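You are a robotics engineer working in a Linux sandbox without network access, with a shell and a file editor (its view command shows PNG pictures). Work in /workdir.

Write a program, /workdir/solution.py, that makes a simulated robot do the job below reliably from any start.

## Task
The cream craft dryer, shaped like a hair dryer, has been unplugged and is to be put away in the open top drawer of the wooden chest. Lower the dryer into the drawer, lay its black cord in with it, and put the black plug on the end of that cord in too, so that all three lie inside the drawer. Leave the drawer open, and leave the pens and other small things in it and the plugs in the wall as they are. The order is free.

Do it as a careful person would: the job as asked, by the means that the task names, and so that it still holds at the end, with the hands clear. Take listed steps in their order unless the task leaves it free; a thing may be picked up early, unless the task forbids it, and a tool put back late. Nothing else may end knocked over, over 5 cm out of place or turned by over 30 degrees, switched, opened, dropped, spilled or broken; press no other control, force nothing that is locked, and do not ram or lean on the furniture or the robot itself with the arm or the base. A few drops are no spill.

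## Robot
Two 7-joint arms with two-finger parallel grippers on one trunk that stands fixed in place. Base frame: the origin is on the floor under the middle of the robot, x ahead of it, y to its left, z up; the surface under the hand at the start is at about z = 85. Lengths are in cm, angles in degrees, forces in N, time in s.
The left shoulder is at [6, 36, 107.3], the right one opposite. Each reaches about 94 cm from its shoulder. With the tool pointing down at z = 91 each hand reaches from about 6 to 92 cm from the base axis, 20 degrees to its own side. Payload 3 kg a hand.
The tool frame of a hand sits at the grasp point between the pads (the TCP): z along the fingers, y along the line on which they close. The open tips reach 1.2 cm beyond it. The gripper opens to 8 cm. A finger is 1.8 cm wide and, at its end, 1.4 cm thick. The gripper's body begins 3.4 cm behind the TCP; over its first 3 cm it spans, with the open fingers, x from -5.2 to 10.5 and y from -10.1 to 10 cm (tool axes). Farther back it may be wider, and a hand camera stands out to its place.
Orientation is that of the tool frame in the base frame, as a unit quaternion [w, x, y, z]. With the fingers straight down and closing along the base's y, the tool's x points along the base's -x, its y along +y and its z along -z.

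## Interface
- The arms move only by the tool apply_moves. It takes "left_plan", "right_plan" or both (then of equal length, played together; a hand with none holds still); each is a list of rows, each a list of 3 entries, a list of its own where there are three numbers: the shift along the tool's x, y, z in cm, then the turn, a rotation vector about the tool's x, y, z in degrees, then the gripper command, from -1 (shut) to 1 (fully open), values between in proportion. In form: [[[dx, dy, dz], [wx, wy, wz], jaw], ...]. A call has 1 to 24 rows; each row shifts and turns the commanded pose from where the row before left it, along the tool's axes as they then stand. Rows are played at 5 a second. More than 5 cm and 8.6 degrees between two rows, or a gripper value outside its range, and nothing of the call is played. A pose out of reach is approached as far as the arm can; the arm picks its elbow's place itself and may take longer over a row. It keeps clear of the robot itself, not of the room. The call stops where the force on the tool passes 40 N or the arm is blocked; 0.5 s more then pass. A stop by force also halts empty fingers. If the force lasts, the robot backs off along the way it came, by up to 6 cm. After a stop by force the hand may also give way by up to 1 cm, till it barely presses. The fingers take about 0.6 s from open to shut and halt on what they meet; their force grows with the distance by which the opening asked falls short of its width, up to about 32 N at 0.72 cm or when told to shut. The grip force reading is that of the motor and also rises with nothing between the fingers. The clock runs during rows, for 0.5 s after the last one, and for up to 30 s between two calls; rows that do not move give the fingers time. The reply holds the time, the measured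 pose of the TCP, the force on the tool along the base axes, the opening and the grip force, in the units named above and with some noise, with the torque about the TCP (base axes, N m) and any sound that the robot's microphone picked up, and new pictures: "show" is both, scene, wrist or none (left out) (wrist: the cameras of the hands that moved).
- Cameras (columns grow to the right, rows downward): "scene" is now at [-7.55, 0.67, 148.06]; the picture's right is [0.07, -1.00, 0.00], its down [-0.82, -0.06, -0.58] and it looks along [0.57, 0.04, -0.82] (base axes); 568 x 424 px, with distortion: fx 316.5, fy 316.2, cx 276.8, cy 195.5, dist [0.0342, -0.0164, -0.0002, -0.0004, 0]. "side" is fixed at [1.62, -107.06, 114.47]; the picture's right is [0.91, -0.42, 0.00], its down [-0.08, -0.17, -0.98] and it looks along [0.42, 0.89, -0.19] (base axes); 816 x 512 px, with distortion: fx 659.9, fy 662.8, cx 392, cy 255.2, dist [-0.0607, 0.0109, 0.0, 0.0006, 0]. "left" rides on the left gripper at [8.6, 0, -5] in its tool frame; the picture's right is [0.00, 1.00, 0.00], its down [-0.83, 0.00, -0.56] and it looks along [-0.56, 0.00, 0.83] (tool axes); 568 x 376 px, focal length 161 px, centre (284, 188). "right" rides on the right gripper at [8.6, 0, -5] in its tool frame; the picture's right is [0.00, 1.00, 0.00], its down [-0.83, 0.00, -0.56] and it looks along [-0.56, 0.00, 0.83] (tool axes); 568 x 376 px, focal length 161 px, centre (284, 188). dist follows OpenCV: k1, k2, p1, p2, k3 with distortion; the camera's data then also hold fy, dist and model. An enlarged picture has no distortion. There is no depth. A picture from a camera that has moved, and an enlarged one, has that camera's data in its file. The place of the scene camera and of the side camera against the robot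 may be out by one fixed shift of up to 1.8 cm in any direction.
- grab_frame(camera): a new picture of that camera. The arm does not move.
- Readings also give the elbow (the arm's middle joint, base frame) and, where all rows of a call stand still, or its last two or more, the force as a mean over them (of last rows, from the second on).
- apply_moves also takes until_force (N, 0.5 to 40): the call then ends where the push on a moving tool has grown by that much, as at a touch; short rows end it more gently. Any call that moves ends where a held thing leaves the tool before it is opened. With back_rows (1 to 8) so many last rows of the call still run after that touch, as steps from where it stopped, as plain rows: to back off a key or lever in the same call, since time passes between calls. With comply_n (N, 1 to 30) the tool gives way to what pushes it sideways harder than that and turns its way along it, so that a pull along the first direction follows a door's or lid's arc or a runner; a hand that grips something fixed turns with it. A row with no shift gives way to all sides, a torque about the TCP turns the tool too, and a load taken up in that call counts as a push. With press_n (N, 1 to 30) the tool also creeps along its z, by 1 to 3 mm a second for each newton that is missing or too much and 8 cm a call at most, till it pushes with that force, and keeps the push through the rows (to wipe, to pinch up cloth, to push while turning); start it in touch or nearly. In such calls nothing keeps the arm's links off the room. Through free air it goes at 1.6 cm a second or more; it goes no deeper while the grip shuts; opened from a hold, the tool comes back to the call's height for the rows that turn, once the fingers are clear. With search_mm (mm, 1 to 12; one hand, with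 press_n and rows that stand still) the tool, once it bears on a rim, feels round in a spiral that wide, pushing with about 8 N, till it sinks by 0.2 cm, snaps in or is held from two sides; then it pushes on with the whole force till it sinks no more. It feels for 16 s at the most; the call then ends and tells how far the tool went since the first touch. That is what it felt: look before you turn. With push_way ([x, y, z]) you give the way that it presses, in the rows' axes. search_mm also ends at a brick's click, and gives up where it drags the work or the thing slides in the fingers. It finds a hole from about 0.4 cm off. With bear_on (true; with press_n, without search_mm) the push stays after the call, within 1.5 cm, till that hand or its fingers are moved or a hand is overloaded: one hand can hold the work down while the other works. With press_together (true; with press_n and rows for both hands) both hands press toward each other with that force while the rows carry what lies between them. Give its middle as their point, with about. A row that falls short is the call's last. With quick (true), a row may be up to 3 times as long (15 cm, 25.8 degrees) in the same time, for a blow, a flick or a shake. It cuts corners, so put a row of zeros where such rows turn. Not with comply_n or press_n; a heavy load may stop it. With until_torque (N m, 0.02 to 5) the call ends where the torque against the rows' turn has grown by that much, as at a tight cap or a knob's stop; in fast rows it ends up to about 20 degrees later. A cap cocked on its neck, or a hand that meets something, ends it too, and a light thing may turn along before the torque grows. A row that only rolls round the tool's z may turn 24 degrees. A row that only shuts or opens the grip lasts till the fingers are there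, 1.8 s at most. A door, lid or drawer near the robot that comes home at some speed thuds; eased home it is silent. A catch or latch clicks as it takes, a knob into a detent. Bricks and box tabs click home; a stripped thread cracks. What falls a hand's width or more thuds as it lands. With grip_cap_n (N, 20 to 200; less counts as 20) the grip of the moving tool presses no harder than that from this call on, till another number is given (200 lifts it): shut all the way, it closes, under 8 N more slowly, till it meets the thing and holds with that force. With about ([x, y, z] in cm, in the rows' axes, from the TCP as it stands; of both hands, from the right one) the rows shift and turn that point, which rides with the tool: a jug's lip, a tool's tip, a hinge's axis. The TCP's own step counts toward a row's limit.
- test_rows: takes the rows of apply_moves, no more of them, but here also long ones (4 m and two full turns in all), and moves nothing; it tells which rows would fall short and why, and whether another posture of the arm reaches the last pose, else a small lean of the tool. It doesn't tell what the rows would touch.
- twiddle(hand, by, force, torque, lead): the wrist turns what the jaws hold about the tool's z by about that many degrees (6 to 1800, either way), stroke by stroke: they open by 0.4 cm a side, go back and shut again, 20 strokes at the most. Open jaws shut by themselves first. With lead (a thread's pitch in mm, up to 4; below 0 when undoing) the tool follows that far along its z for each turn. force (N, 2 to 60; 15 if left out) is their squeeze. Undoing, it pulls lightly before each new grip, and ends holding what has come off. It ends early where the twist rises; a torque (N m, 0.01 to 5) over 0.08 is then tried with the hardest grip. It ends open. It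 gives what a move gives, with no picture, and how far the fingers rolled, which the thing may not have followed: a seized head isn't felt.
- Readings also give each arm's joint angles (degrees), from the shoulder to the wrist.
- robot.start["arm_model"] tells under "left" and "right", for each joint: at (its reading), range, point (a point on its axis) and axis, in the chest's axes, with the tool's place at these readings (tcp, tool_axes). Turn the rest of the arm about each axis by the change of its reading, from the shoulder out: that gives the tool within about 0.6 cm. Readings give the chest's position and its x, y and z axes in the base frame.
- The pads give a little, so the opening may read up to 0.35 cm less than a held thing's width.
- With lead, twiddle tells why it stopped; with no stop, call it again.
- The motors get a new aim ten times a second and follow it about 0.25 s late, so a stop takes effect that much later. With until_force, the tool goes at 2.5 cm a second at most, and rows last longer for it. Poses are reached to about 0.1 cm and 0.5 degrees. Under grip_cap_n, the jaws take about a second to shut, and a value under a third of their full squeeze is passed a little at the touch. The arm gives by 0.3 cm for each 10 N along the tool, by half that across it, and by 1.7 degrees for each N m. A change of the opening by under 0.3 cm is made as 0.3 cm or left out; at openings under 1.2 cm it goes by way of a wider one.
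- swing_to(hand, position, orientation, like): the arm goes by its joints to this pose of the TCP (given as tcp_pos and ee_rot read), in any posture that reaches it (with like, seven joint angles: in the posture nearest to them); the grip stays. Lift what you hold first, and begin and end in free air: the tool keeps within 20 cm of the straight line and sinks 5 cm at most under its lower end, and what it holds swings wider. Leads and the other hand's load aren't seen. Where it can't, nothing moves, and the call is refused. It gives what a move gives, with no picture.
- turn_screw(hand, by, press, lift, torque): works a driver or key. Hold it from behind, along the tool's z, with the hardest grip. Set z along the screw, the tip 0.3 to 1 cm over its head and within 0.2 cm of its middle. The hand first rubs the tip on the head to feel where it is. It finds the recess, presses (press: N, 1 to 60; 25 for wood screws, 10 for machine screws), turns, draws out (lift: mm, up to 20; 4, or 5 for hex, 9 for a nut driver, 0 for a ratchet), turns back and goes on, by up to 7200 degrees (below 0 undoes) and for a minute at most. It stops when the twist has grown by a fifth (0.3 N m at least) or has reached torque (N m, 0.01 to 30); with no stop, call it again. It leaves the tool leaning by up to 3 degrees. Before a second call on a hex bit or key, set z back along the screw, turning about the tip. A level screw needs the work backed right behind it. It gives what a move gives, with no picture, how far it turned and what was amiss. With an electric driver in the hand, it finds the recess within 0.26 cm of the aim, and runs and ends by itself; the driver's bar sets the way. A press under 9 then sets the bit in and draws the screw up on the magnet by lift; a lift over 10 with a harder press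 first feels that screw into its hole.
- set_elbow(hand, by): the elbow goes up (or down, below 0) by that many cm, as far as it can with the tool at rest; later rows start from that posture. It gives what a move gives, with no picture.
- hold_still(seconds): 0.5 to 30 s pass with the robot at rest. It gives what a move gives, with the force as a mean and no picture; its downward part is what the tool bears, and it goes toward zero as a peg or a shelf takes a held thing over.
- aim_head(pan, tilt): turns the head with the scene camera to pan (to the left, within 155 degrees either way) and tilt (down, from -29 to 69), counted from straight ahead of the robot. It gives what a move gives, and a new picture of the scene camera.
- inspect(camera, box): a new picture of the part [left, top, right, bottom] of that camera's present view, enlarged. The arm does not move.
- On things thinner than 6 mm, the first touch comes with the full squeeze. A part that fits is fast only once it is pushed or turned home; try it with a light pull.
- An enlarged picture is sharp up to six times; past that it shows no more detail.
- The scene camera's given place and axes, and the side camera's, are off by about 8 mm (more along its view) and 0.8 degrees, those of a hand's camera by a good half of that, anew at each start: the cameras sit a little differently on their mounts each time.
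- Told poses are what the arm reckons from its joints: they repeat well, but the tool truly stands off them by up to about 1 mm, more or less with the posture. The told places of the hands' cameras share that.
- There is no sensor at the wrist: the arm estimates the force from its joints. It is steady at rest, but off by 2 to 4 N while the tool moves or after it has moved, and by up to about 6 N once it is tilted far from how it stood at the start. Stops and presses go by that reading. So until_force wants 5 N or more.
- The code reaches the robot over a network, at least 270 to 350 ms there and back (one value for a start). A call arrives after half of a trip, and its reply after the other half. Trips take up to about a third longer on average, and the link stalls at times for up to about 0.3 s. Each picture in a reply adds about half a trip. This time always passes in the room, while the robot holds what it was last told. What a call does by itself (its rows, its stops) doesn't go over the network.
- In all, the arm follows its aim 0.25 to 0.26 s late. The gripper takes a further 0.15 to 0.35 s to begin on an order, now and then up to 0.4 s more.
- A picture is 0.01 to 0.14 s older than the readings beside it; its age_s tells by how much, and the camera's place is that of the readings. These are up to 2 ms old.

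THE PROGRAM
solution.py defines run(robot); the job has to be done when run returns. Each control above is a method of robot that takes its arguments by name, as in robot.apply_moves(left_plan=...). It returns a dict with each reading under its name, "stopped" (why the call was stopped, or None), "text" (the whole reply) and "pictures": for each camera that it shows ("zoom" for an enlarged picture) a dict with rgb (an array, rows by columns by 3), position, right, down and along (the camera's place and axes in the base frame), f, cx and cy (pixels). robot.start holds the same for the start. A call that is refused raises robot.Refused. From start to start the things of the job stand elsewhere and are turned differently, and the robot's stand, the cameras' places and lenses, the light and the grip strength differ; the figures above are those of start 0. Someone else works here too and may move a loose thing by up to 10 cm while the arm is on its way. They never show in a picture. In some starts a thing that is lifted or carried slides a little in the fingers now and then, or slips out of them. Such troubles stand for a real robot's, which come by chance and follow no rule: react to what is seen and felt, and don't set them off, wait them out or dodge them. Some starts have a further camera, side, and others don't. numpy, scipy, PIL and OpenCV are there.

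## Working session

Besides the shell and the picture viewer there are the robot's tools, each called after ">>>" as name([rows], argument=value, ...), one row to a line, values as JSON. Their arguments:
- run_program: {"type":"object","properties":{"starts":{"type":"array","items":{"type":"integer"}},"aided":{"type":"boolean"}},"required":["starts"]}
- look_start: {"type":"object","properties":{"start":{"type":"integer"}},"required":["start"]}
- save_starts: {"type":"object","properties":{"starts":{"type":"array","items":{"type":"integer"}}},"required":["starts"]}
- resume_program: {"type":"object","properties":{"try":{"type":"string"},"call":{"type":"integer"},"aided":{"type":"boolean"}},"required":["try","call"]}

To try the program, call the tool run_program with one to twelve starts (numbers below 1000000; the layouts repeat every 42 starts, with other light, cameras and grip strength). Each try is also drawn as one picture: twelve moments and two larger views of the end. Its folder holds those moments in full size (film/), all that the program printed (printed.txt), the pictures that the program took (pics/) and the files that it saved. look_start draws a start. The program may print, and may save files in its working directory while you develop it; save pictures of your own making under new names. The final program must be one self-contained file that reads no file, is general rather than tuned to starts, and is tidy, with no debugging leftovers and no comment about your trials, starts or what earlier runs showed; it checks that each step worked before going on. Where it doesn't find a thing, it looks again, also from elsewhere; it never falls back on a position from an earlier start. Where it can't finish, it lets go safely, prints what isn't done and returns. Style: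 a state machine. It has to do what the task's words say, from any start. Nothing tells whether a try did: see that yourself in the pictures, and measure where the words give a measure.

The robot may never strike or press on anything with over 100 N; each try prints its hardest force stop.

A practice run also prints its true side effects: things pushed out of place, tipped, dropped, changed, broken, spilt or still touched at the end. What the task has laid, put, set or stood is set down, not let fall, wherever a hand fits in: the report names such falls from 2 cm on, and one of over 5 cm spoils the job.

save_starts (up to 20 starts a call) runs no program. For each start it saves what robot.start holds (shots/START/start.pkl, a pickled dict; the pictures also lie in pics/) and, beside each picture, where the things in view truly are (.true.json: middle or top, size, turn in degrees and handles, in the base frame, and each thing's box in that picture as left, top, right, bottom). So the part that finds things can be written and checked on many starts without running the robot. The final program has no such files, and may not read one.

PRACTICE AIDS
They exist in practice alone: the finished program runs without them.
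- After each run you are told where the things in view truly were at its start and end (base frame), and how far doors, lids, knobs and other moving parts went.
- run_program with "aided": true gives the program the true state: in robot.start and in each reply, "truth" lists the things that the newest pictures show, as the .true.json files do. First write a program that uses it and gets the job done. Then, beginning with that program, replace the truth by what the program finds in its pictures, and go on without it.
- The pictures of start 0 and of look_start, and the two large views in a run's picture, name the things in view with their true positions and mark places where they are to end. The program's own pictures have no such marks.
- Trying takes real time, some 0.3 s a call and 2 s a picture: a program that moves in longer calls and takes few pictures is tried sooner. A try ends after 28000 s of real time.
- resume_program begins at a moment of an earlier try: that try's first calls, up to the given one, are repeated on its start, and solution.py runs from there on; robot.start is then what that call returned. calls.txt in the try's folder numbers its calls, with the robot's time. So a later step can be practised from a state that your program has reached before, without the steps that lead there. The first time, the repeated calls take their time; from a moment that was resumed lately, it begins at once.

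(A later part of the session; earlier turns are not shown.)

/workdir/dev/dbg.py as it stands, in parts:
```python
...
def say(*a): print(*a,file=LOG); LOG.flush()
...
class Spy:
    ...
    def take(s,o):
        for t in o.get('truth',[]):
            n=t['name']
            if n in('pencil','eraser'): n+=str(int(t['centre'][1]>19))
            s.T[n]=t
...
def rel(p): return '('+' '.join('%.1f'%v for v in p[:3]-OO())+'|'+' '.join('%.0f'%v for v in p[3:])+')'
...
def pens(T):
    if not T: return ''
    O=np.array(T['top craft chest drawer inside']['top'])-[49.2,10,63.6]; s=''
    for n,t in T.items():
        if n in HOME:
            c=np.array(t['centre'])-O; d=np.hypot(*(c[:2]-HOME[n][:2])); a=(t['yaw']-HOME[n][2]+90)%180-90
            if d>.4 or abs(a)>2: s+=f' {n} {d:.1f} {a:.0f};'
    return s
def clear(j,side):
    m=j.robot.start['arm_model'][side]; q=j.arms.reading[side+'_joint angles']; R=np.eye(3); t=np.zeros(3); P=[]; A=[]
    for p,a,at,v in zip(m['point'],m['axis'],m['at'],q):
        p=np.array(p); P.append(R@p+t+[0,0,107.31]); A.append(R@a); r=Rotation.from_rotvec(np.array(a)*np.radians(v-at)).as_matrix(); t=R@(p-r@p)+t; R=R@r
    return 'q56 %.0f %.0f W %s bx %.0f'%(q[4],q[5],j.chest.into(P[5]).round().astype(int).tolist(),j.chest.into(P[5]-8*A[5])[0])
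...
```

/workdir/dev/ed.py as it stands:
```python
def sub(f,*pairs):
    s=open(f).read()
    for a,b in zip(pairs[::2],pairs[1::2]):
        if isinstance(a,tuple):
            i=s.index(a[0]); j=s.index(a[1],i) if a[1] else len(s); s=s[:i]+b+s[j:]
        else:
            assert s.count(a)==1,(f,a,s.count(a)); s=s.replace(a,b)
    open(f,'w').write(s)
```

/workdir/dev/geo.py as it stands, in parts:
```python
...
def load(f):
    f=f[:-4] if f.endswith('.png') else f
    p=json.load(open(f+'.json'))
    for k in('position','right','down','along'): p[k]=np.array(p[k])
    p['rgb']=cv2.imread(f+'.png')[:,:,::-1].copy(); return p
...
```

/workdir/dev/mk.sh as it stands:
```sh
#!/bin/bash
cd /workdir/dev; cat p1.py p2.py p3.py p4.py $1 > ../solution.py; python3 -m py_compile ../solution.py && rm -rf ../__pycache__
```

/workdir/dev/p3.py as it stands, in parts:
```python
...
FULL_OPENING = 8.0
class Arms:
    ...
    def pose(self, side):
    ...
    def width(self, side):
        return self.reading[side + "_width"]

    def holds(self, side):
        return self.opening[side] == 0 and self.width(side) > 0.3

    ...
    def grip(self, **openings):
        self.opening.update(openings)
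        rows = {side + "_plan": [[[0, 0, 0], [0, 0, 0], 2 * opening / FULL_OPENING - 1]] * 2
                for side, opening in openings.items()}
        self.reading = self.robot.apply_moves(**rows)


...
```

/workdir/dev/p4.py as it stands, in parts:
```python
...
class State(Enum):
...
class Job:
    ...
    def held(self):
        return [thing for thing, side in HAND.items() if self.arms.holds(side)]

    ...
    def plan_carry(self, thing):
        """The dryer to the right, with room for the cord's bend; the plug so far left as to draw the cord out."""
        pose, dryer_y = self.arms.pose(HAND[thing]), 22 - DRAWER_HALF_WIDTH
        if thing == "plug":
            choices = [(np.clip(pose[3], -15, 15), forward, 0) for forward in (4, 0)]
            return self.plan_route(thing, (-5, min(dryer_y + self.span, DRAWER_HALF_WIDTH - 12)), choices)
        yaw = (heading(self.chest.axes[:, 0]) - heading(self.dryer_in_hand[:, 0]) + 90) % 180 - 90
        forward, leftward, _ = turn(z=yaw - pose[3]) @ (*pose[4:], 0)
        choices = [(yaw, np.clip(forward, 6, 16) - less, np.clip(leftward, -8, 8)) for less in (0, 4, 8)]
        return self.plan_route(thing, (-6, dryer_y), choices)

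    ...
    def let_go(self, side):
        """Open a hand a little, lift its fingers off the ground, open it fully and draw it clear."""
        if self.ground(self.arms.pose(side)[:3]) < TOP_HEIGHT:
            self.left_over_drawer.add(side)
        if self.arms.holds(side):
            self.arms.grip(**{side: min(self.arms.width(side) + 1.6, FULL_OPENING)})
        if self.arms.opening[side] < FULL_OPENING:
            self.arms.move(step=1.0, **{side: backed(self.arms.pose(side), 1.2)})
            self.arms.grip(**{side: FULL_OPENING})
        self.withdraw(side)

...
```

View /workdir/dev/end044.png

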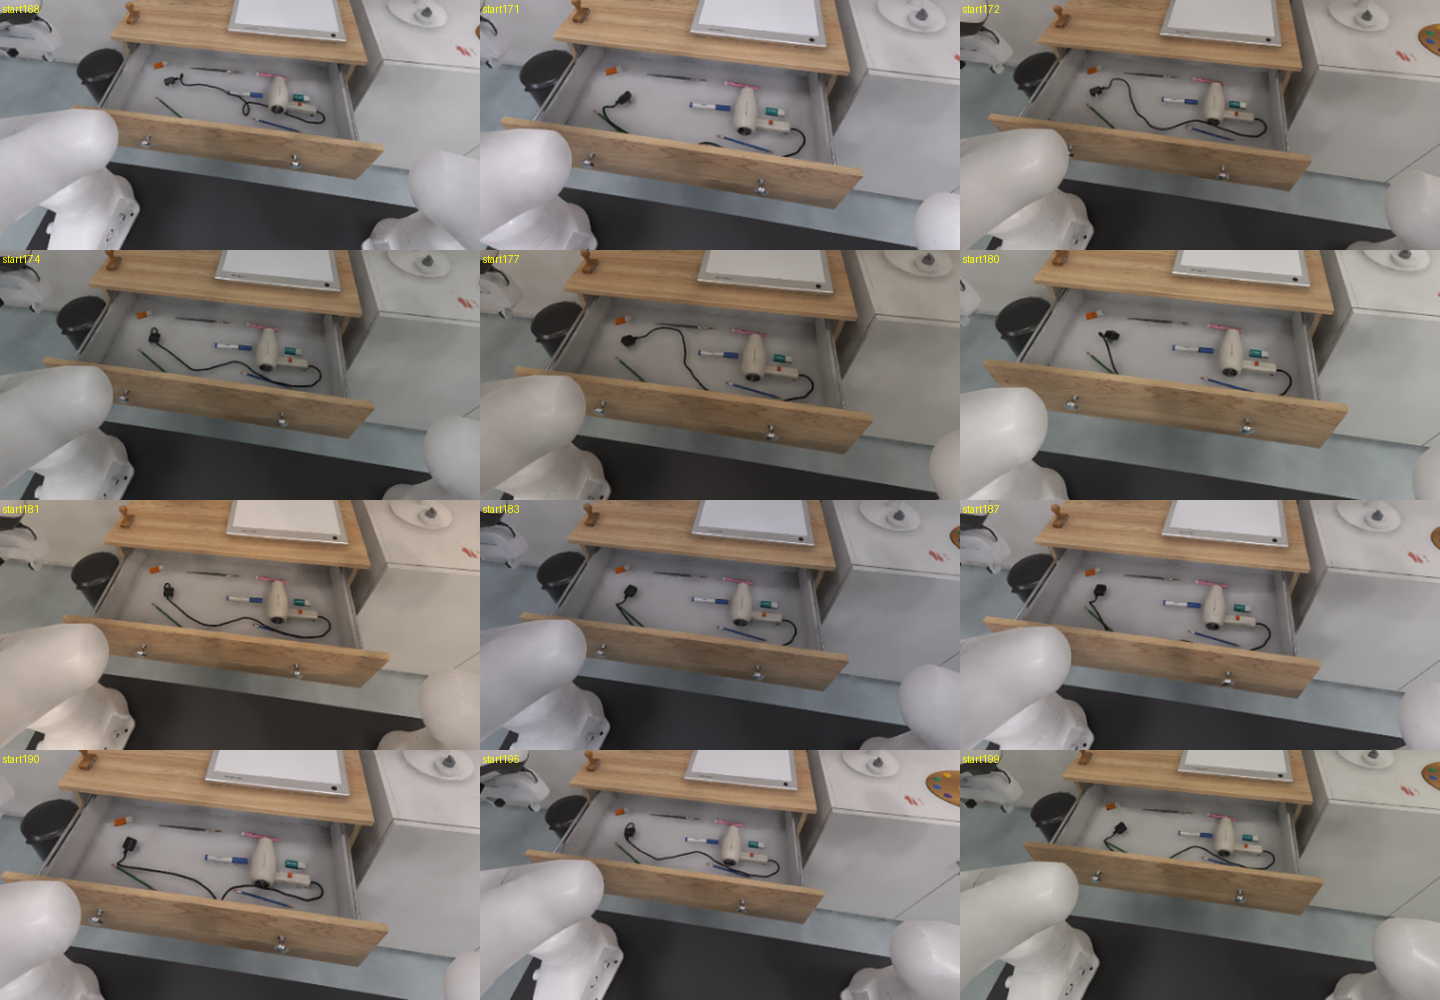

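>>> run_program(starts=[211,215,218,220,221,224,226,227,230,231,234,235], aided=false)

```text
start 211: the program ran to its end; ended at 155 s after 64 calls; force stops 0; side effects: none; picture: runs/045_start211/film.png
truly, at the start (base frame, cm): craft dryer middle [82.5, -5.1, 90.9], turned 0.0 degrees; top craft chest drawer inside top [54.2, 20.0, 63.6], turned -90.0 degrees; craft dryer cord middle [65.6, 4.4, 87.3]; craft dryer plug middle [77.6, 32.4, 86.9], turned 21.0 degrees; light box power button middle [68.8, -14.5, 87.2], slid to -0.0 (shut 0.0, open 0.2); dryer switch middle [78.8, -7.8, 91.5], slid to 0.0 (shut 0.0, open 1.4); light box middle [82.8, 2.0, 86.1], turned -90.0 degrees; desk fan vanes middle [86.1, -49.0, 111.5], turned to 0.0 degrees (shut 0.0, open 180.0); rubber stamp middle [70.0, 60.0, 88.9], turned 0.0 degrees
truly, at the end (base frame, cm): craft dryer middle [54.1, -3.1, 67.2], turned 0.0 degrees; top craft chest drawer inside top [54.2, 20.0, 63.6], turned -90.0 degrees; craft dryer cord middle [45.4, 11.3, 65.0]; craft dryer plug middle [54.2, 43.3, 65.5], turned 73.0 degrees
truly, parts that move: light box power button slides from 0 (shut) to 2 (open) mm: -0 at the start, -0 to -0 on the way, -0 at the end; dryer switch slides from 0 (shut) to 14 (open) mm: 0 at the start, 0 to 0 on the way, 0 at the end; desk fan vanes turns from 0 (shut) to 180 (open) degrees: 0 at the start, 0 to 0 on the way, 0 at the end; top craft chest drawer slides from 0 (shut) to 393 (open) mm: 300 at the start, 300 to 300 on the way, 300 at the end; desk lamp switch slides from 0 (shut) to 2 (open) mm: -0 at the start, -0 to -0 on the way, -0 at the end; middle craft chest drawer slides from 0 (shut) to 393 (open) mm: 0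 at the start, 0 to 0 on the way, 0 at the end
Done: the dryer, its cord and its plug lie inside the drawer.

start 215: the program ran to its end; ended at 161 s after 66 calls; force stops 0; side effects: none; picture: runs/045_start215/film.png
truly, at the start (base frame, cm): craft dryer middle [77.5, -10.1, 90.9], turned 0.0 degrees; top craft chest drawer inside top [49.2, 15.0, 63.6], turned -90.0 degrees; craft dryer cord middle [58.3, 4.6, 85.1]; craft dryer plug middle [59.8, 24.8, 87.1], turned 165.0 degrees; rubber stamp middle [65.0, 55.0, 88.9], turned 0.0 degrees; desk lamp middle [80.9, 45.0, 107.8], turned -90.0 degrees; desk fan vanes middle [81.1, -54.0, 111.5], turned to 0.0 degrees (shut 0.0, open 180.0); desk fan speed dial middle [78.3, -54.0, 89.7], turned to 0.0 degrees (shut 0.0, open 120.0); desk lamp switch middle [88.1, 40.3, 87.2], slid to -0.0 (shut 0.0, open 0.2)
truly, at the end (base frame, cm): craft dryer middle [49.0, -7.3, 67.2], turned 0.0 degrees; top craft chest drawer inside top [49.2, 15.0, 63.6], turned -90.0 degrees; craft dryer cord middle [38.8, 11.6, 64.3]; craft dryer plug middle [48.6, 37.7, 65.6], turned -172.0 degrees; rubber stamp middle [65.0, 55.0, 88.9], turned 0.0 degrees; pencil middle [41.3, 40.5, 63.9], turned -134.0 degrees
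truly, parts that move: desk fan vanes turns from 0 (shut) to 180 (open) degrees: 0 at the start, 0 to 0 on the way, 0 at the end; desk fan speed dial turns from 0 (shut) to 120 (open) degrees: 0 at the start, 0 to 0 on the way, 0 at the end; desk lamp switch slides from 0 (shut) to 2 (open) mm: -0 at the start, -0 to -0 on the way, -0 at the end; light box power button slides from 0 (shut) to 2 (open) mm: -0 at the start, -0 to -0 on the way, -0 at the end; dryer switch slides from 0 (shut) to 14 (open) mm: 0 at the start, 0 to 0 on the way, 0 at the end; top craft chest drawer slides from 0 (shut) to 393 (open) mm: 300 at the start, 300 to 300 on the way, 300 at the end; middle craft chest drawer slides from 0 (shut) to 393 (open) mm: 0 at the start, 0 to 0 on the way, 0 at the end
Done: the dryer, its cord and its plug lie inside the drawer.

start 218: the program ran to its end; ended at 136 s after 55 calls; force stops 0; side effects: none; picture: runs/045_start218/film.png
truly, at the start (base frame, cm): craft dryer middle [77.5, -10.1, 90.9], turned 0.0 degrees; top craft chest drawer inside top [49.2, 15.0, 63.6], turned -90.0 degrees; craft dryer cord middle [66.4, 6.9, 87.0]; craft dryer plug middle [74.5, 26.5, 86.9], turned 138.0 degrees; dryer switch middle [73.8, -12.8, 91.5], slid to 0.0 (shut 0.0, open 1.4); light box power button middle [63.8, -19.5, 87.2], slid to -0.0 (shut 0.0, open 0.2); light box middle [77.8, -3.0, 86.1], turned -90.0 degrees; light box plug middle [103.8, -19.0, 100.0], turned -90.0 degrees; light box cord middle [100.0, -14.0, 87.8]; rubber stamp middle [65.0, 55.0, 88.9], turned 0.0 degrees; highlighter middle [61.1, -0.3, 64.4], turned -95.0 degrees; eraser middle [51.9, -12.1, 64.1], turned -91.0 degrees; desk lamp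 middle [80.9, 45.0, 107.8], turned -90.0 degrees; desk fan vanes middle [81.1, -54.0, 111.5], turned to 0.0 degrees (shut 0.0, open 180.0); top craft chest drawer middle [42.5, 15.0, 68.1], slid to 30.0 (shut 0.0, open 39.3)
truly, at the end (base frame, cm): craft dryer middle [49.0, -8.1, 67.2], turned 0.0 degrees; top craft chest drawer inside top [49.2, 15.0, 63.6], turned -90.0 degrees; craft dryer cord middle [43.3, 12.2, 64.2]; craft dryer plug middle [50.8, 36.1, 65.5], turned 143.0 degrees; rubber stamp middle [65.0, 55.0, 88.9], turned 0.0 degrees
truly, parts that move: dryer switch slides from 0 (shut) to 14 (open) mm: 0 at the start, 0 to 0 on the way, 0 at the end; light box power button slides from 0 (shut) to 2 (open) mm: -0 at the start, -0 to -0 on the way, -0 at the end; desk fan vanes turns from 0 (shut) to 180 (open) degrees: 0 at the start, 0 to 0 on the way, 0 at the end; top craft chest drawer slides from 0 (shut) to 393 (open) mm: 300 at the start, 300 to 300 on the way, 300 at the end; desk lamp switch slides from 0 (shut) to 2 (open) mm: -0 at the start, -0 to -0 on the way, -0 at the end
Done: the dryer, its cord and its plug lie inside the drawer.

start 220: the program ran to its end; ended at 137 s after 56 calls; force stops 0; side effects: none; picture: runs/045_start220/film.png
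truly, at the start (base frame, cm): craft dryer middle [82.5, -10.1, 90.9], turned 0.0 degrees; top craft chest drawer inside top [54.2, 15.0, 63.6], turned -90.0 degrees; craft dryer cord middle [61.5, 2.6, 82.0]; craft dryer plug middle [62.1, 28.8, 86.6], turned -113.0 degrees; light box power button middle [68.8, -19.5, 87.2], slid to -0.0 (shut 0.0, open 0.2); dryer switch middle [78.8, -12.8, 91.5], slid to 0.0 (shut 0.0, open 1.4); rubber stamp middle [70.0, 55.0, 88.9], turned 0.0 degrees; desk lamp middle [85.9, 45.0, 107.8], turned -90.0 degrees; light box middle [82.8, -3.0, 86.1], turned -90.0 degrees; desk lamp switch middle [93.1, 40.3, 87.2], slid to -0.0 (shut 0.0, open 0.2); desk fan vanes middle [86.1, -54.0, 111.5], turned to 0.0 degrees (shut 0.0, open 180.0)
truly, at the end (base frame, cm): craft dryer middle [54.7, -7.3, 67.2], turned 1.0 degrees; top craft chest drawer inside top [54.2, 15.0, 63.6], turned -90.0 degrees; craft dryer cord middle [43.8, 10.0, 65.1]; craft dryer plug middle [56.4, 38.5, 65.6], turned -125.0 degrees; rubber stamp middle [70.0, 55.0, 88.9], turned 0.0 degrees
truly, parts that move: light box power button slides from 0 (shut) to 2 (open) mm: -0 at the start, -0 to -0 on the way, -0 at the end; dryer switch slides from 0 (shut) to 14 (open) mm: 0 at the start, 0 to 0 on the way, 0 at the end; desk lamp switch slides from 0 (shut) to 2 (open) mm: -0 at the start, -0 to -0 on the way, -0 at the end; desk fan vanes turns from 0 (shut) to 180 (open) degrees: 0 at the start, 0 to 0 on the way, 0 at the end; top craft chest drawer slides from 0 (shut) to 393 (open) mm: 300 at the start, 300 to 300 on the way, 300 at the end; middle craft chest drawer slides from 0 (shut) to 393 (open) mm: 0 at the start, 0 to 0 on the way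, 0 at the end
Done: the dryer, its cord and its plug lie inside the drawer.

start 221: the program ran to its end; ended at 133 s after 55 calls; force stops 0; side effects: none; picture: runs/045_start221/film.png
truly, at the start (base frame, cm): craft dryer middle [77.5, -10.1, 90.9], turned 0.0 degrees; top craft chest drawer inside top [49.2, 15.0, 63.6], turned -90.0 degrees; craft dryer cord middle [57.4, 1.5, 82.2]; craft dryer plug middle [63.1, 28.6, 86.9], turned -91.0 degrees; light box power button middle [63.8, -19.5, 87.2], slid to -0.0 (shut 0.0, open 0.2); dryer switch middle [73.8, -12.8, 91.5], slid to 0.0 (shut 0.0, open 1.4); rubber stamp middle [65.0, 55.0, 88.9], turned 0.0 degrees; desk lamp middle [80.9, 45.0, 107.8], turned -90.0 degrees; desk lamp switch middle [88.1, 40.3, 87.2], slid to -0.0 (shut 0.0, open 0.2); light box middle [77.8, -3.0, 86.1], turned -90.0 degrees; art brush middle [61.3, 23.5, 64.0], turned -89.0 degrees; desk lamp cord middle [98.8, 25.9, 87.7]; eraser middle [60.8, 47.0, 64.1], turned -61.0 degrees; desk fan vanes middle [81.1, -54.0, 111.5], turned to 0.0 degrees (shut 0.0, open 180.0); desk lamp plug middle [103.8, 21.0, 100.0], turned -90.0 degrees
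truly, at the end (base frame, cm): craft dryer middle [49.3, -7.2, 67.2], turned 0.0 degrees; top craft chest drawer inside top [49.2, 15.0, 63.6], turned -90.0 degrees; craft dryer cord middle [37.2, 9.2, 65.7]; craft dryer plug middle [51.6, 38.2, 65.4], turned -88.0 degrees; rubber stamp middle [65.0, 55.0, 88.9], turned 0.0 degrees
truly, parts that move: light box power button slides from 0 (shut) to 2 (open) mm: -0 at the start, -0 to -0 on the way, -0 at the end; dryer switch slides from 0 (shut) to 14 (open) mm: 0 at the start, 0 to 0 on the way, 0 at the end; desk lamp switch slides from 0 (shut) to 2 (open) mm: -0 at the start, -0 to -0 on the way, -0 at the end; desk fan vanes turns from 0 (shut) to 180 (open) degrees: 0 at the start, 0 to 0 on the way, 0 at the end; top craft chest drawer slides from 0 (shut) to 393 (open) mm: 300 at the start, 300 to 300 on the way, 300 at the end
Done: the dryer, its cord and its plug lie inside the drawer.

start 224: the program ran to its end; ended at 139 s after 55 calls; force stops 0; side effects: none; picture: runs/045_start224/film.png
truly, at the start (base frame, cm): craft dryer middle [77.5, -15.1, 90.9], turned 0.0 degrees; top craft chest drawer inside top [49.2, 10.0, 63.6], turned -90.0 degrees; craft dryer cord middle [57.3, -3.1, 83.5]; craft dryer plug middle [58.3, 14.9, 87.0], turned 169.0 degrees; dryer switch middle [73.8, -17.8, 91.5], slid to 0.0 (shut 0.0, open 1.4); light box power button middle [63.8, -24.5, 87.2], slid to -0.0 (shut 0.0, open 0.2); light box middle [77.8, -8.0, 86.1], turned -90.0 degrees; rubber stamp middle [65.0, 50.0, 88.9], turned 0.0 degrees; desk lamp middle [80.9, 40.0, 107.8], turned -90.0 degrees; light box plug middle [103.8, -24.0, 100.0], turned -90.0 degrees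; light box cord middle [100.0, -19.0, 87.8]; top craft chest drawer middle [42.5, 10.0, 68.1], slid to 30.0 (shut 0.0, open 39.3); desk lamp switch middle [88.1, 35.3, 87.2], slid to -0.0 (shut 0.0, open 0.2); art brush middle [61.3, 18.5, 64.0], turned -89.0 degrees; pencil middle [40.5, 31.2, 63.9], turned -121.0 degrees; desk fan vanes middle [81.1, -59.0, 111.5], turned to 0.0 degrees (shut 0.0, open 180.0)
truly, at the end (base frame, cm): craft dryer middle [49.4, -12.3, 67.2], turned 0.0 degrees; top craft chest drawer inside top [49.2, 10.0, 63.6], turned -90.0 degrees; craft dryer cord middle [38.5, 5.5, 64.5]; craft dryer plug middle [48.5, 32.0, 65.6], turned -164.0 degrees; rubber stamp middle [65.0, 50.0, 88.9], turned 0.0 degrees
truly, parts that move: dryer switch slides from 0 (shut) to 14 (open) mm: 0 at the start, 0 to 0 on the way, 0 at the end; light box power button slides from 0 (shut) to 2 (open) mm: -0 at the start, -0 to -0 on the way, -0 at the end; top craft chest drawer slides from 0 (shut) to 393 (open) mm: 300 at the start, 300 to 300 on the way, 300 at the end; desk lamp switch slides from 0 (shut) to 2 (open) mm: -0 at the start, -0 to -0 on the way, -0 at the end; desk fan vanes turns from 0 (shut) to 180 (open) degrees: 0 at the start, 0 to 0 on the way, 0 at the end; middle craft chest drawer slides from 0 (shut) to 393 (open) mm: 0 at the start, 0 to 0 on the way, 0 at the end
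Done: the dryer, its cord and its plug lie inside the drawer.

start 226: the program ran to its end; ended at 181 s after 68 calls; force stops 0; side effects: none; picture: runs/045_start226/film.png
truly, at the start (base frame, cm): craft dryer middle [77.5, -10.1, 90.9], turned 0.0 degrees; top craft chest drawer inside top [49.2, 15.0, 63.6], turned -90.0 degrees; craft dryer cord middle [68.3, 3.1, 88.8]; craft dryer plug middle [84.2, 28.1, 86.8], turned 77.0 degrees; light box power button middle [63.8, -19.5, 87.2], slid to -0.0 (shut 0.0, open 0.2); dryer switch middle [73.8, -12.8, 91.5], slid to 0.0 (shut 0.0, open 1.4); light box middle [77.8, -3.0, 86.1], turned -90.0 degrees; rubber stamp middle [65.0, 55.0, 88.9], turned 0.0 degrees; top craft chest drawer middle [42.5, 15.0, 68.1], slid to 30.0 (shut 0.0, open 39.3); desk fan vanes middle [81.1, -54.0, 111.5], turned to 0.0 degrees (shut 0.0, open 180.0)
truly, at the end (base frame, cm): craft dryer middle [49.4, -7.4, 67.2], turned 1.0 degrees; top craft chest drawer inside top [49.2, 15.0, 63.6], turned -90.0 degrees; craft dryer cord middle [39.5, 5.6, 65.5]; craft dryer plug middle [45.2, 40.6, 65.6], turned 41.0 degrees; rubber stamp middle [65.0, 55.0, 88.9], turned 0.0 degrees
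truly, parts that move: light box power button slides from 0 (shut) to 2 (open) mm: -0 at the start, -0 to -0 on the way, -0 at the end; dryer switch slides from 0 (shut) to 14 (open) mm: 0 at the start, 0 to 0 on the way, 0 at the end; top craft chest drawer slides from 0 (shut) to 393 (open) mm: 300 at the start, 300 to 300 on the way, 300 at the end; desk fan vanes turns from 0 (shut) to 180 (open) degrees: 0 at the start, 0 to 0 on the way, 0 at the end; desk lamp switch slides from 0 (shut) to 2 (open) mm: -0 at the start, -0 to -0 on the way, -0 at the end
Done: the dryer, its cord and its plug lie inside the drawer.

start 227: the program ran to its end; ended at 134 s after 55 calls; force stops 0; side effects: none; picture: runs/045_start227/film.png
truly, at the start (base frame, cm): craft dryer middle [77.5, -10.1, 90.9], turned 0.0 degrees; top craft chest drawer inside top [49.2, 15.0, 63.6], turned -90.0 degrees; craft dryer cord middle [60.5, 9.1, 86.2]; craft dryer plug middle [57.7, 34.9, 86.9], turned 141.0 degrees; light box power button middle [63.8, -19.5, 87.2], slid to -0.0 (shut 0.0, open 0.2); dryer switch middle [73.8, -12.8, 91.5], slid to 0.0 (shut 0.0, open 1.4); light box middle [77.8, -3.0, 86.1], turned -90.0 degrees; rubber stamp middle [65.0, 55.0, 88.9], turned 0.0 degrees; desk lamp middle [80.9, 45.0, 107.8], turned -90.0 degrees; desk fan vanes middle [81.1, -54.0, 111.5], turned to 0.0 degrees (shut 0.0, open 180.0); eraser middle [51.9, -12.1, 64.1], turned -91.0 degrees; desk lamp switch middle [88.1, 40.3, 87.2], slid to -0.0 (shut 0.0, open 0.2); top craft chest drawer middle [42.5, 15.0, 68.1], slid to 30.0 (shut 0.0, open 39.3); desk fan speed dial middle [78.3, -54.0, 89.7], turned to 0.0 degrees (shut 0.0, open 120.0)
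truly, at the end (base frame, cm): craft dryer middle [49.3, -8.0, 67.2], turned 0.0 degrees; top craft chest drawer inside top [49.2, 15.0, 63.6], turned -90.0 degrees; craft dryer cord middle [42.7, 12.7, 64.4]; craft dryer plug middle [48.7, 37.8, 65.5], turned 116.0 degrees; rubber stamp middle [65.0, 55.0, 88.9], turned 0.0 degrees
truly, parts that move: light box power button slides from 0 (shut) to 2 (open) mm: -0 at the start, -0 to -0 on the way, -0 at the end; dryer switch slides from 0 (shut) to 14 (open) mm: 0 at the start, 0 to 0 on the way, 0 at the end; desk fan vanes turns from 0 (shut) to 180 (open) degrees: 0 at the start, 0 to 0 on the way, 0 at the end; desk lamp switch slides from 0 (shut) to 2 (open) mm: -0 at the start, -0 to -0 on the way, -0 at the end; top craft chest drawer slides from 0 (shut) to 393 (open) mm: 300 at the start, 300 to 300 on the way, 300 at the end; desk fan speed dial turns from 0 (shut) to 120 (open) degrees: 0 at the start, 0 to 0 on the way, 0 at the end; middle craft chest drawer slides from 0 (shut) to 393 (open) mm: 0 at the start, 0 to 0 on the way, 0 at the end
Done: the dryer, its cord and its plug lie inside the drawer.

start 230: the program ran to its end; ended at 132 s after 55 calls; force stops 0; side effects: none; picture: runs/045_start230/film.png
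truly, at the start (base frame, cm): craft dryer middle [77.5, -15.1, 90.9], turned 0.0 degrees; top craft chest drawer inside top [49.2, 10.0, 63.6], turned -90.0 degrees; craft dryer cord middle [66.3, 2.5, 87.0]; craft dryer plug middle [74.4, 26.6, 87.0], turned -169.0 degrees; dryer switch middle [73.8, -17.8, 91.5], slid to 0.0 (shut 0.0, open 1.4); light box power button middle [63.8, -24.5, 87.2], slid to -0.0 (shut 0.0, open 0.2); light box middle [77.8, -8.0, 86.1], turned -90.0 degrees; rubber stamp middle [65.0, 50.0, 88.9], turned 0.0 degrees; desk lamp middle [80.9, 40.0, 107.8], turned -90.0 degrees; desk lamp switch middle [88.1, 35.3, 87.2], slid to -0.0 (shut 0.0, open 0.2); eraser middle [51.9, -17.1, 64.1], turned -91.0 degrees; highlighter middle [61.1, -5.3, 64.4], turned -95.0 degrees; light box cord middle [100.0, -19.0, 87.8]; light box plug middle [103.8, -24.0, 100.0], turned -90.0 degrees
truly, at the end (base frame, cm): craft dryer middle [49.2, -13.2, 67.2], turned 0.0 degrees; top craft chest drawer inside top [49.2, 10.0, 63.6], turned -90.0 degrees; craft dryer cord middle [40.3, 5.1, 64.5]; craft dryer plug middle [49.3, 33.9, 65.5], turned -136.0 degrees; rubber stamp middle [65.0, 50.0, 88.9], turned 0.0 degrees
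truly, parts that move: dryer switch slides from 0 (shut) to 14 (open) mm: 0 at the start, 0 to 0 on the way, 0 at the end; light box power button slides from 0 (shut) to 2 (open) mm: -0 at the start, -0 to -0 on the way, -0 at the end; desk lamp switch slides from 0 (shut) to 2 (open) mm: -0 at the start, -0 to -0 on the way, -0 at the end; top craft chest drawer slides from 0 (shut) to 393 (open) mm: 300 at the start, 300 to 300 on the way, 300 at the end
Done: the dryer, its cord and its plug lie inside the drawer.

start 231: the program ran to its end; ended at 187 s after 78 calls; force stops 0; side effects: none; picture: runs/045_start231/film.png
truly, at the start (base frame, cm): craft dryer middle [77.5, -15.1, 90.9], turned 0.0 degrees; top craft chest drawer inside top [49.2, 10.0, 63.6], turned -90.0 degrees; craft dryer cord middle [60.5, -7.2, 87.1]; craft dryer plug middle [74.8, 24.0, 87.1], turned -26.0 degrees; dryer switch middle [73.8, -17.8, 91.5], slid to 0.0 (shut 0.0, open 1.4); light box power button middle [63.8, -24.5, 87.2], slid to -0.0 (shut 0.0, open 0.2); light box middle [77.8, -8.0, 86.1], turned -90.0 degrees; light box plug middle [103.8, -24.0, 100.0], turned -90.0 degrees; light box cord middle [100.0, -19.0, 87.8]; highlighter middle [61.1, -5.3, 64.4], turned -95.0 degrees; eraser middle [51.9, -17.1, 64.1], turned -91.0 degrees; rubber stamp middle [65.0, 50.0, 88.9], turned 0.0 degrees; top craft chest drawer middle [42.5, 10.0, 68.1], slid to 30.0 (shut 0.0, open 39.3)
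truly, at the end (base frame, cm): craft dryer middle [49.5, -13.4, 67.2], turned 0.0 degrees; top craft chest drawer inside top [49.2, 10.0, 63.6], turned -90.0 degrees; craft dryer cord middle [40.1, 0.5, 64.7]; craft dryer plug middle [52.4, 35.6, 65.6], turned 13.0 degrees; rubber stamp middle [65.0, 50.0, 88.9], turned 0.0 degrees
truly, parts that move: dryer switch slides from 0 (shut) to 14 (open) mm: 0 at the start, 0 to 0 on the way, 0 at the end; light box power button slides from 0 (shut) to 2 (open) mm: -0 at the start, -0 to -0 on the way, -0 at the end; top craft chest drawer slides from 0 (shut) to 393 (open) mm: 300 at the start, 300 to 300 on the way, 300 at the end; desk lamp switch slides from 0 (shut) to 2 (open) mm: -0 at the start, -0 to -0 on the way, -0 at the end; middle craft chest drawer slides from 0 (shut) to 393 (open) mm: 0 at the start, 0 to 0 on the way, 0 at the end
Done: the dryer, its cord and its plug lie inside the drawer.

start 234: the program ran to its end; ended at 155 s after 62 calls; force stops 0; side effects: none; picture: runs/045_start234/film.png
truly, at the start (base frame, cm): craft dryer middle [82.5, -15.1, 90.9], turned 0.0 degrees; top craft chest drawer inside top [54.2, 10.0, 63.6], turned -90.0 degrees; craft dryer cord middle [72.1, 1.2, 87.0]; craft dryer plug middle [84.3, 18.1, 87.0], turned 169.0 degrees; light box power button middle [68.8, -24.5, 87.2], slid to -0.0 (shut 0.0, open 0.2); dryer switch middle [78.8, -17.8, 91.5], slid to 0.0 (shut 0.0, open 1.4); light box middle [82.8, -8.0, 86.1], turned -90.0 degrees; rubber stamp middle [70.0, 50.0, 88.9], turned 0.0 degrees; desk lamp middle [85.9, 40.0, 107.8], turned -90.0 degrees; eraser middle [56.9, -17.1, 64.1], turned -91.0 degrees; highlighter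 middle [66.1, -5.3, 64.4], turned -95.0 degrees
truly, at the end (base frame, cm): craft dryer middle [54.3, -13.1, 67.2], turned 0.0 degrees; top craft chest drawer inside top [54.2, 10.0, 63.6], turned -90.0 degrees; craft dryer cord middle [42.7, 4.5, 64.3]; craft dryer plug middle [54.6, 32.4, 65.6], turned -132.0 degrees
truly, parts that move: light box power button slides from 0 (shut) to 2 (open) mm: -0 at the start, -0 to -0 on the way, -0 at the end; dryer switch slides from 0 (shut) to 14 (open) mm: 0 at the start, 0 to 0 on the way, 0 at the end; top craft chest drawer slides from 0 (shut) to 393 (open) mm: 300 at the start, 300 to 300 on the way, 300 at the end; desk lamp switch slides from 0 (shut) to 2 (open) mm: -0 at the start, -0 to -0 on the way, -0 at the end; middle craft chest drawer slides from 0 (shut) to 393 (open) mm: 0 at the start, 0 to 0 on the way, 0 at the end
Done: the dryer, its cord and its plug lie inside the drawer.

start 235: the program ran to its end; ended at 151 s after 62 calls; force stops 0; side effects: none; picture: runs/045_start235/film.png
truly, at the start (base frame, cm): craft dryer middle [77.5, -10.1, 90.9], turned 0.0 degrees; top craft chest drawer inside top [49.2, 15.0, 63.6], turned -90.0 degrees; craft dryer cord middle [63.8, 4.9, 86.9]; craft dryer plug middle [72.6, 27.1, 87.0], turned -169.0 degrees; light box power button middle [63.8, -19.5, 87.2], slid to -0.0 (shut 0.0, open 0.2); dryer switch middle [73.8, -12.8, 91.5], slid to 0.0 (shut 0.0, open 1.4); light box middle [77.8, -3.0, 86.1], turned -90.0 degrees; top craft chest drawer middle [42.5, 15.0, 68.1], slid to 30.0 (shut 0.0, open 39.3); rubber stamp middle [65.0, 55.0, 88.9], turned 0.0 degrees; pencil middle [40.5, 36.2, 63.9], turned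 -121.0 degrees; art brush middle [61.3, 23.5, 64.0], turned -89.0 degrees; marker pen middle [50.4, 9.4, 64.5], turned -88.0 degrees; desk lamp middle [80.9, 45.0, 107.8], turned -90.0 degrees
truly, at the end (base frame, cm): craft dryer middle [49.4, -8.3, 67.2], turned 0.0 degrees; top craft chest drawer inside top [49.2, 15.0, 63.6], turned -90.0 degrees; craft dryer cord middle [38.9, 8.0, 64.2]; craft dryer plug middle [49.5, 38.3, 65.5], turned -122.0 degrees; rubber stamp middle [65.0, 55.0, 88.9], turned 0.0 degrees
truly, parts that move: light box power button slides from 0 (shut) to 2 (open) mm: -0 at the start, -0 to -0 on the way, -0 at the end; dryer switch slides from 0 (shut) to 14 (open) mm: 0 at the start, 0 to 0 on the way, -0 at the end; top craft chest drawer slides from 0 (shut) to 393 (open) mm: 300 at the start, 300 to 300 on the way, 300 at the end; desk lamp switch slides from 0 (shut) to 2 (open) mm: -0 at the start, -0 to -0 on the way, -0 at the end; middle craft chest drawer slides from 0 (shut) to 393 (open) mm: 0 at the start, 0 to 0 on the way, 0 at the end
Done: the dryer, its cord and its plug lie inside the drawer.
```

```bash
cd /workdir; ls runs/045_start215/film runs/045_start215/pics/*.png | tr '\n' ' ' | sed 's#runs/045_start215/pics/##g'; python3 - <<'E'
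from PIL import Image
import glob
d='/workdir/runs/045_start215/'
f=sorted(glob.glob(d+'film/*.png'))[7:11]
p=sorted(glob.glob(d+'pics/*_left.png'))[-2:]
out=Image.new('RGB',(1440,720))
for i,x in enumerate(f+p):
    im=Image.open(x).convert('RGB'); w,h=im.size
    if i<4: im=im.crop((int(w*.15),int(h*.25),int(w*.75),int(h*.85)))
    else: im=im.crop((130,20,450,260))
    out.paste(im.resize((480,360),Image.LANCZOS),(i%3*480,i//3*360))
out.save('dev/t215.png')
E
```

```text
000_left.png 000_right.png 000_scene.png 000_side.png 002_scene.png 004_left.png 005_right.png 009_left.png 010_right.png 014_left.png 016_right.png 018_zoom.png 022_left.png 023_zoom.png 026_left.png 027_zoom.png 033_left.png 034_zoom.png 037_left.png 038_zoom.png 048_right.png 050_right.png 074_left.png 076_zoom.png 079_right.png 082_left.png 083_right.png 085_left.png 086_right.png  runs/045_start215/film: 00_0s.png 01_9s.png 02_20s.png 03_37s.png 04_49s.png 05_64s.png 06_79s.png 07_90s.png 08_107s.png 09_135s.png 10_151s.png 11_161s.png 
```

View /workdir/dev/t215.png

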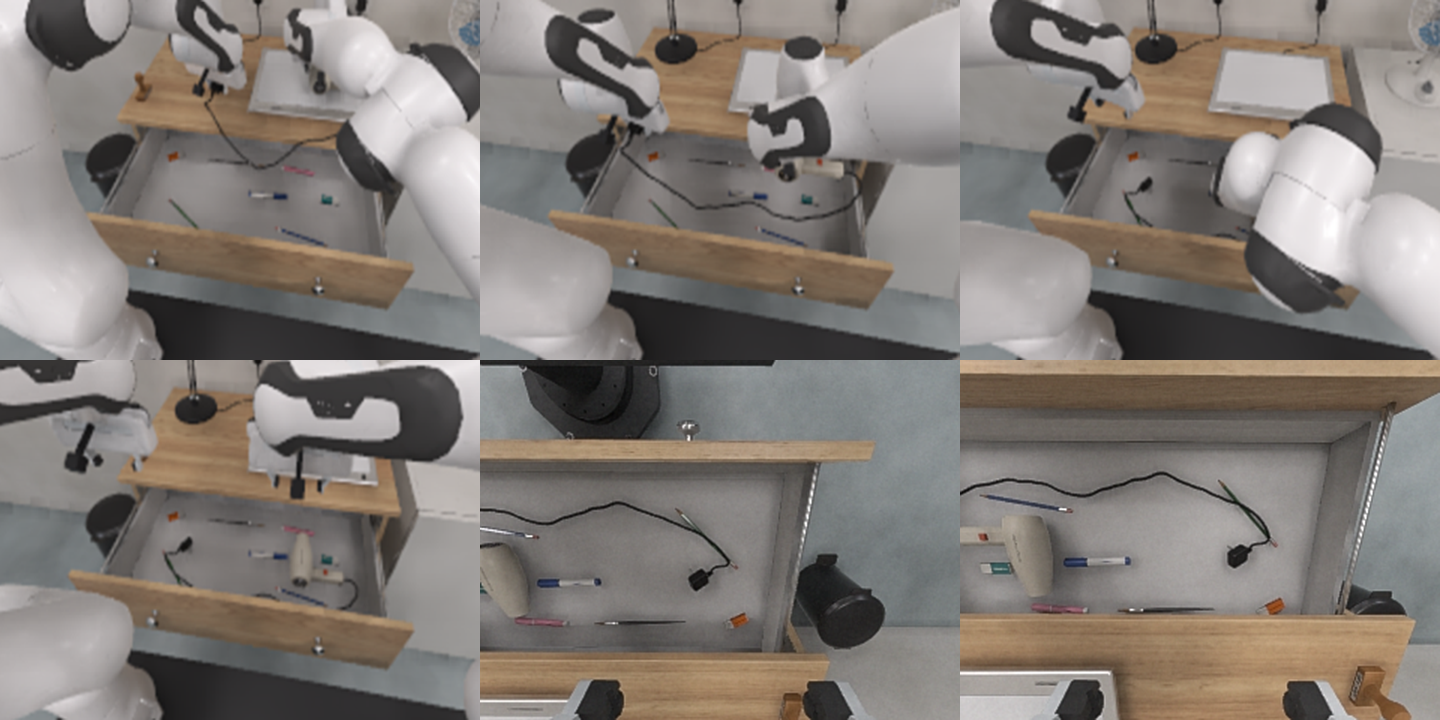

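```bash
cd /workdir/dev; cat > t2.py <<'E'

from PIL import Image
_g=Spy.__getattr__; SH=[]
def _ga(s,n):
    f=_g(s,n)
    if n!='apply_moves': return f
    def h(**k):
        if 'left_plan' not in k or not J.visits[State.CARRY] or J.visits[State.CHECK] or (not J.held()): return f(**k)
        N=len(k['left_plan'])
        for i in range(0,N,4):
            o=f(**{a:(b[i:i+4] if a.endswith('plan') else b) for a,b in k.items()})
            if o['left_tcp_pos'][2]<84:
                p=s.r.grab_frame(camera='left'); s.take(p); SH.append(p['pictures']['left']['rgb'])
                J.arms.reading,old=o,J.arms.reading
                say('   ',rel(J.arms.pose('left')),o['left_width'],pens(s.T),'plug',s.T['craft dryer plug']['yaw'])
                J.arms.reading=old
            if o['stopped']: break
        return o
    return h
Spy.__getattr__=_ga
_run=run
def run(robot):
    try: _run(robot)
    finally: pickle.dump(SH,open('shots.pkl','wb'))
E
./mk.sh "dbg.py t2.py"
```

```text
(no output)
```

>>> run_program(starts=[215], aided=true)

```text
start 215: the program ran to its end; ended at 178 s after 89 calls; force stops 0; side effects: none; picture: runs/046_start215/film.png
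truly, at the start (base frame, cm): craft dryer middle [77.5, -10.1, 90.9], turned 0.0 degrees; top craft chest drawer inside top [49.2, 15.0, 63.6], turned -90.0 degrees; craft dryer cord middle [58.3, 4.6, 85.1]; craft dryer plug middle [59.8, 24.8, 87.1], turned 165.0 degrees; rubber stamp middle [65.0, 55.0, 88.9], turned 0.0 degrees; desk lamp middle [80.9, 45.0, 107.8], turned -90.0 degrees; desk fan vanes middle [81.1, -54.0, 111.5], turned to 0.0 degrees (shut 0.0, open 180.0); desk fan speed dial middle [78.3, -54.0, 89.7], turned to 0.0 degrees (shut 0.0, open 120.0); desk lamp switch middle [88.1, 40.3, 87.2], slid to -0.0 (shut 0.0, open 0.2)
truly, at the end (base frame, cm): craft dryer middle [49.2, -8.2, 67.2], turned 0.0 degrees; top craft chest drawer inside top [49.2, 15.0, 63.6], turned -90.0 degrees; craft dryer cord middle [38.9, 11.1, 64.3]; craft dryer plug middle [48.0, 38.2, 65.7], turned -165.0 degrees; rubber stamp middle [65.0, 55.0, 88.9], turned 0.0 degrees; pencil middle [40.7, 39.5, 63.9], turned -132.0 degrees
truly, parts that move: desk fan vanes turns from 0 (shut) to 180 (open) degrees: 0 at the start, 0 to 0 on the way, 0 at the end; desk fan speed dial turns from 0 (shut) to 120 (open) degrees: 0 at the start, 0 to 0 on the way, 0 at the end; desk lamp switch slides from 0 (shut) to 2 (open) mm: -0 at the start, -0 to -0 on the way, -0 at the end; light box power button slides from 0 (shut) to 2 (open) mm: -0 at the start, -0 to -0 on the way, -0 at the end; dryer switch slides from 0 (shut) to 14 (open) mm: 0 at the start, 0 to 0 on the way, 0 at the end; top craft chest drawer slides from 0 (shut) to 393 (open) mm: 300 at the start, 300 to 300 on the way, 300 at the end; middle craft chest drawer slides from 0 (shut) to 393 (open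) mm: 0 at the start, 0 to 0 on the way, 0 at the end
Done: the dryer, its cord and its plug lie inside the drawer.
```

```bash
cd /workdir; cat runs/046_start215/log.txt | cut -c1-150; python3 - <<'E'
import pickle
from PIL import Image
S=pickle.load(open('/workdir/runs/046_start215/shots.pkl','rb'))
print(len(S))
idx=list(range(len(S)))[:9] if len(S)<=9 else [int(i*(len(S)-1)/8) for i in range(9)]
print(idx)
out=Image.new('RGB',(1260,840))
for i,k in enumerate(idx):
    out.paste(Image.fromarray(S[k]).resize((420,280),Image.LANCZOS),(i%3*420,i//3*280))
out.save('/workdir/dev/t215b.png')
E
```

```text
  plug (5.2 9.8 2.2|-105 0 0) off [-0.  -0.   0.1] w 3.55 
  dryer (22.8 -20.2 6.5|-1 10 0) off [ 0.  -0.1  0.3] w 7.2 
    (-9.9 23.8 -7.0|-15 4 0) 3.55  plug -105.0
    (-6.4 23.8 -13.5|-15 4 0) 3.55  plug -105.0
    (-5.6 23.8 -15.0|-15 4 0) 3.55  plug -105.0
    (-5.6 23.8 -16.5|-15 4 0) 3.55  plug -105.0
    (-5.4 23.7 -18.1|-15 4 0) 3.55  plug -105.0
    (-5.3 23.7 -19.3|-15 4 0) 3.55  plug -105.0
  rel l (-5.3 23.7 -19.3|-15 4 0)  
    (-5.3 23.7 -19.3|-15 4 0) 5.15  pencil1 3.1 -12; plug -161.0
    (-5.4 23.7 -18.1|-15 4 0) 5.15  pencil1 3.3 -11; plug -165.0
    (-5.4 23.7 -18.1|-15 4 0) 7.95  pencil1 3.3 -11; plug -165.0
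    (-7.7 23.7 -10.6|-15 4 0) 7.95  pencil1 3.3 -11; plug -165.0
    (-9.8 23.7 -2.5|-15 4 0) 7.95  pencil1 3.3 -11; plug -165.0
  rel r (-5.5 -18.3 -17.0|-1 11 0)   pencil1 3.3 -11;
  d p SURVEY@15 p p p p TAKE_P@34 d d TAKE_D@41 CARRY@44 LOWER@48 SET_DO@65 p FIND@68 d FIND@71 CHECK@78 t=178
  END pencil1 3.3 -11; cordtop 66.1 plug (-6.6 23.1 -19.3|) ok
11
[0, 1, 2, 3, 5, 6, 7, 8, 10]
```

View /workdir/dev/t215b.png

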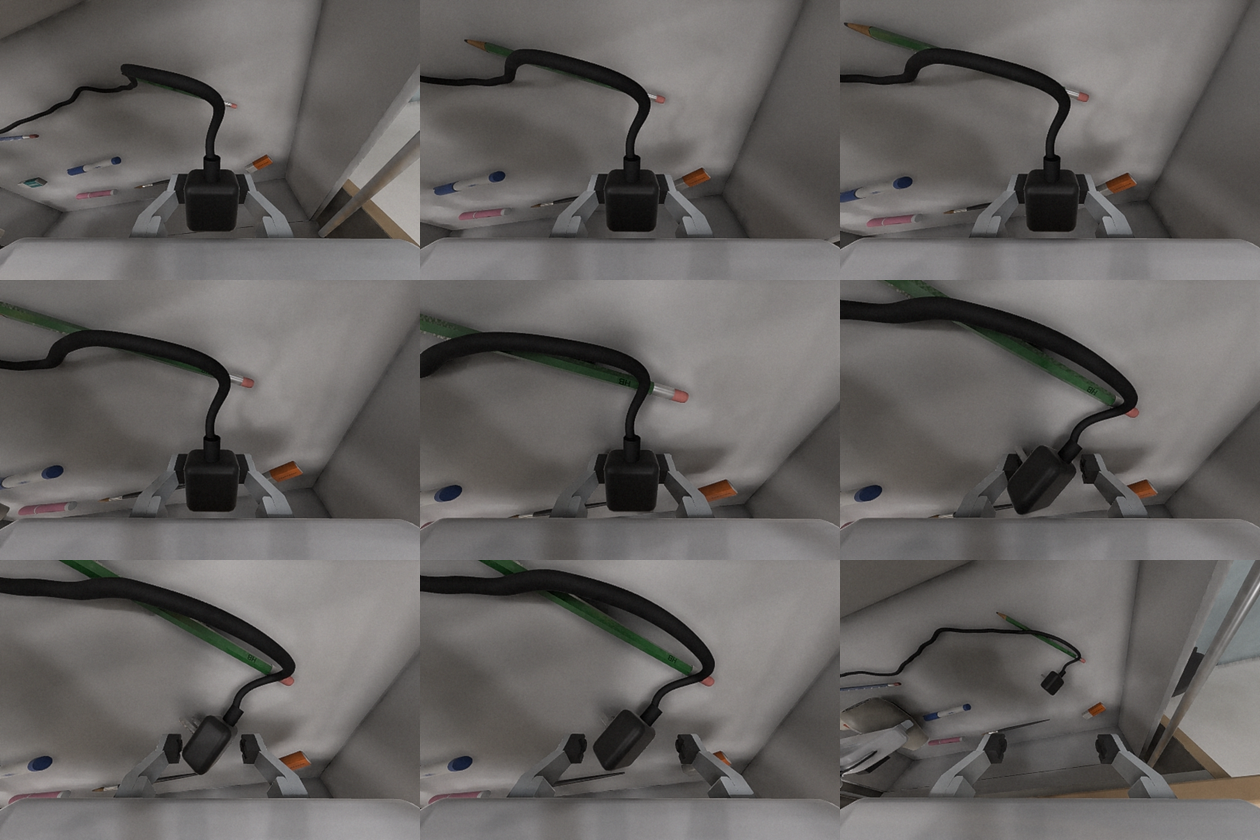

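```bash
cd /workdir/dev; python3 - <<'E'
from ed import sub
sub('p4.py',
'''            choices = [(np.clip(pose[3], -15, 15), forward, 0) for forward in (4, 0)]
''','''            choices = [(np.clip(pose[3], -most, most), forward, 0) for most in (40, 15) for forward in (4, 0)]
''',
'''        """Open a hand a little, lift its fingers off the ground, open it fully and draw it clear."""
''','''        """Open a hand bit by bit, as the cord may spring, lift it off the ground, open it fully and draw it clear."""
''',
'''        if self.arms.holds(side):
            self.arms.grip(**{side: min(self.arms.width(side) + 1.6, FULL_OPENING)})
''','''        if self.arms.holds(side):
            for opening in np.unique(np.minimum(self.arms.width(side) + 0.4 * np.arange(1, 5), FULL_OPENING)):
                self.arms.grip(**{side: float(opening)})
''')
E
./mk.sh dbg.py
```

```text
(no output)
```

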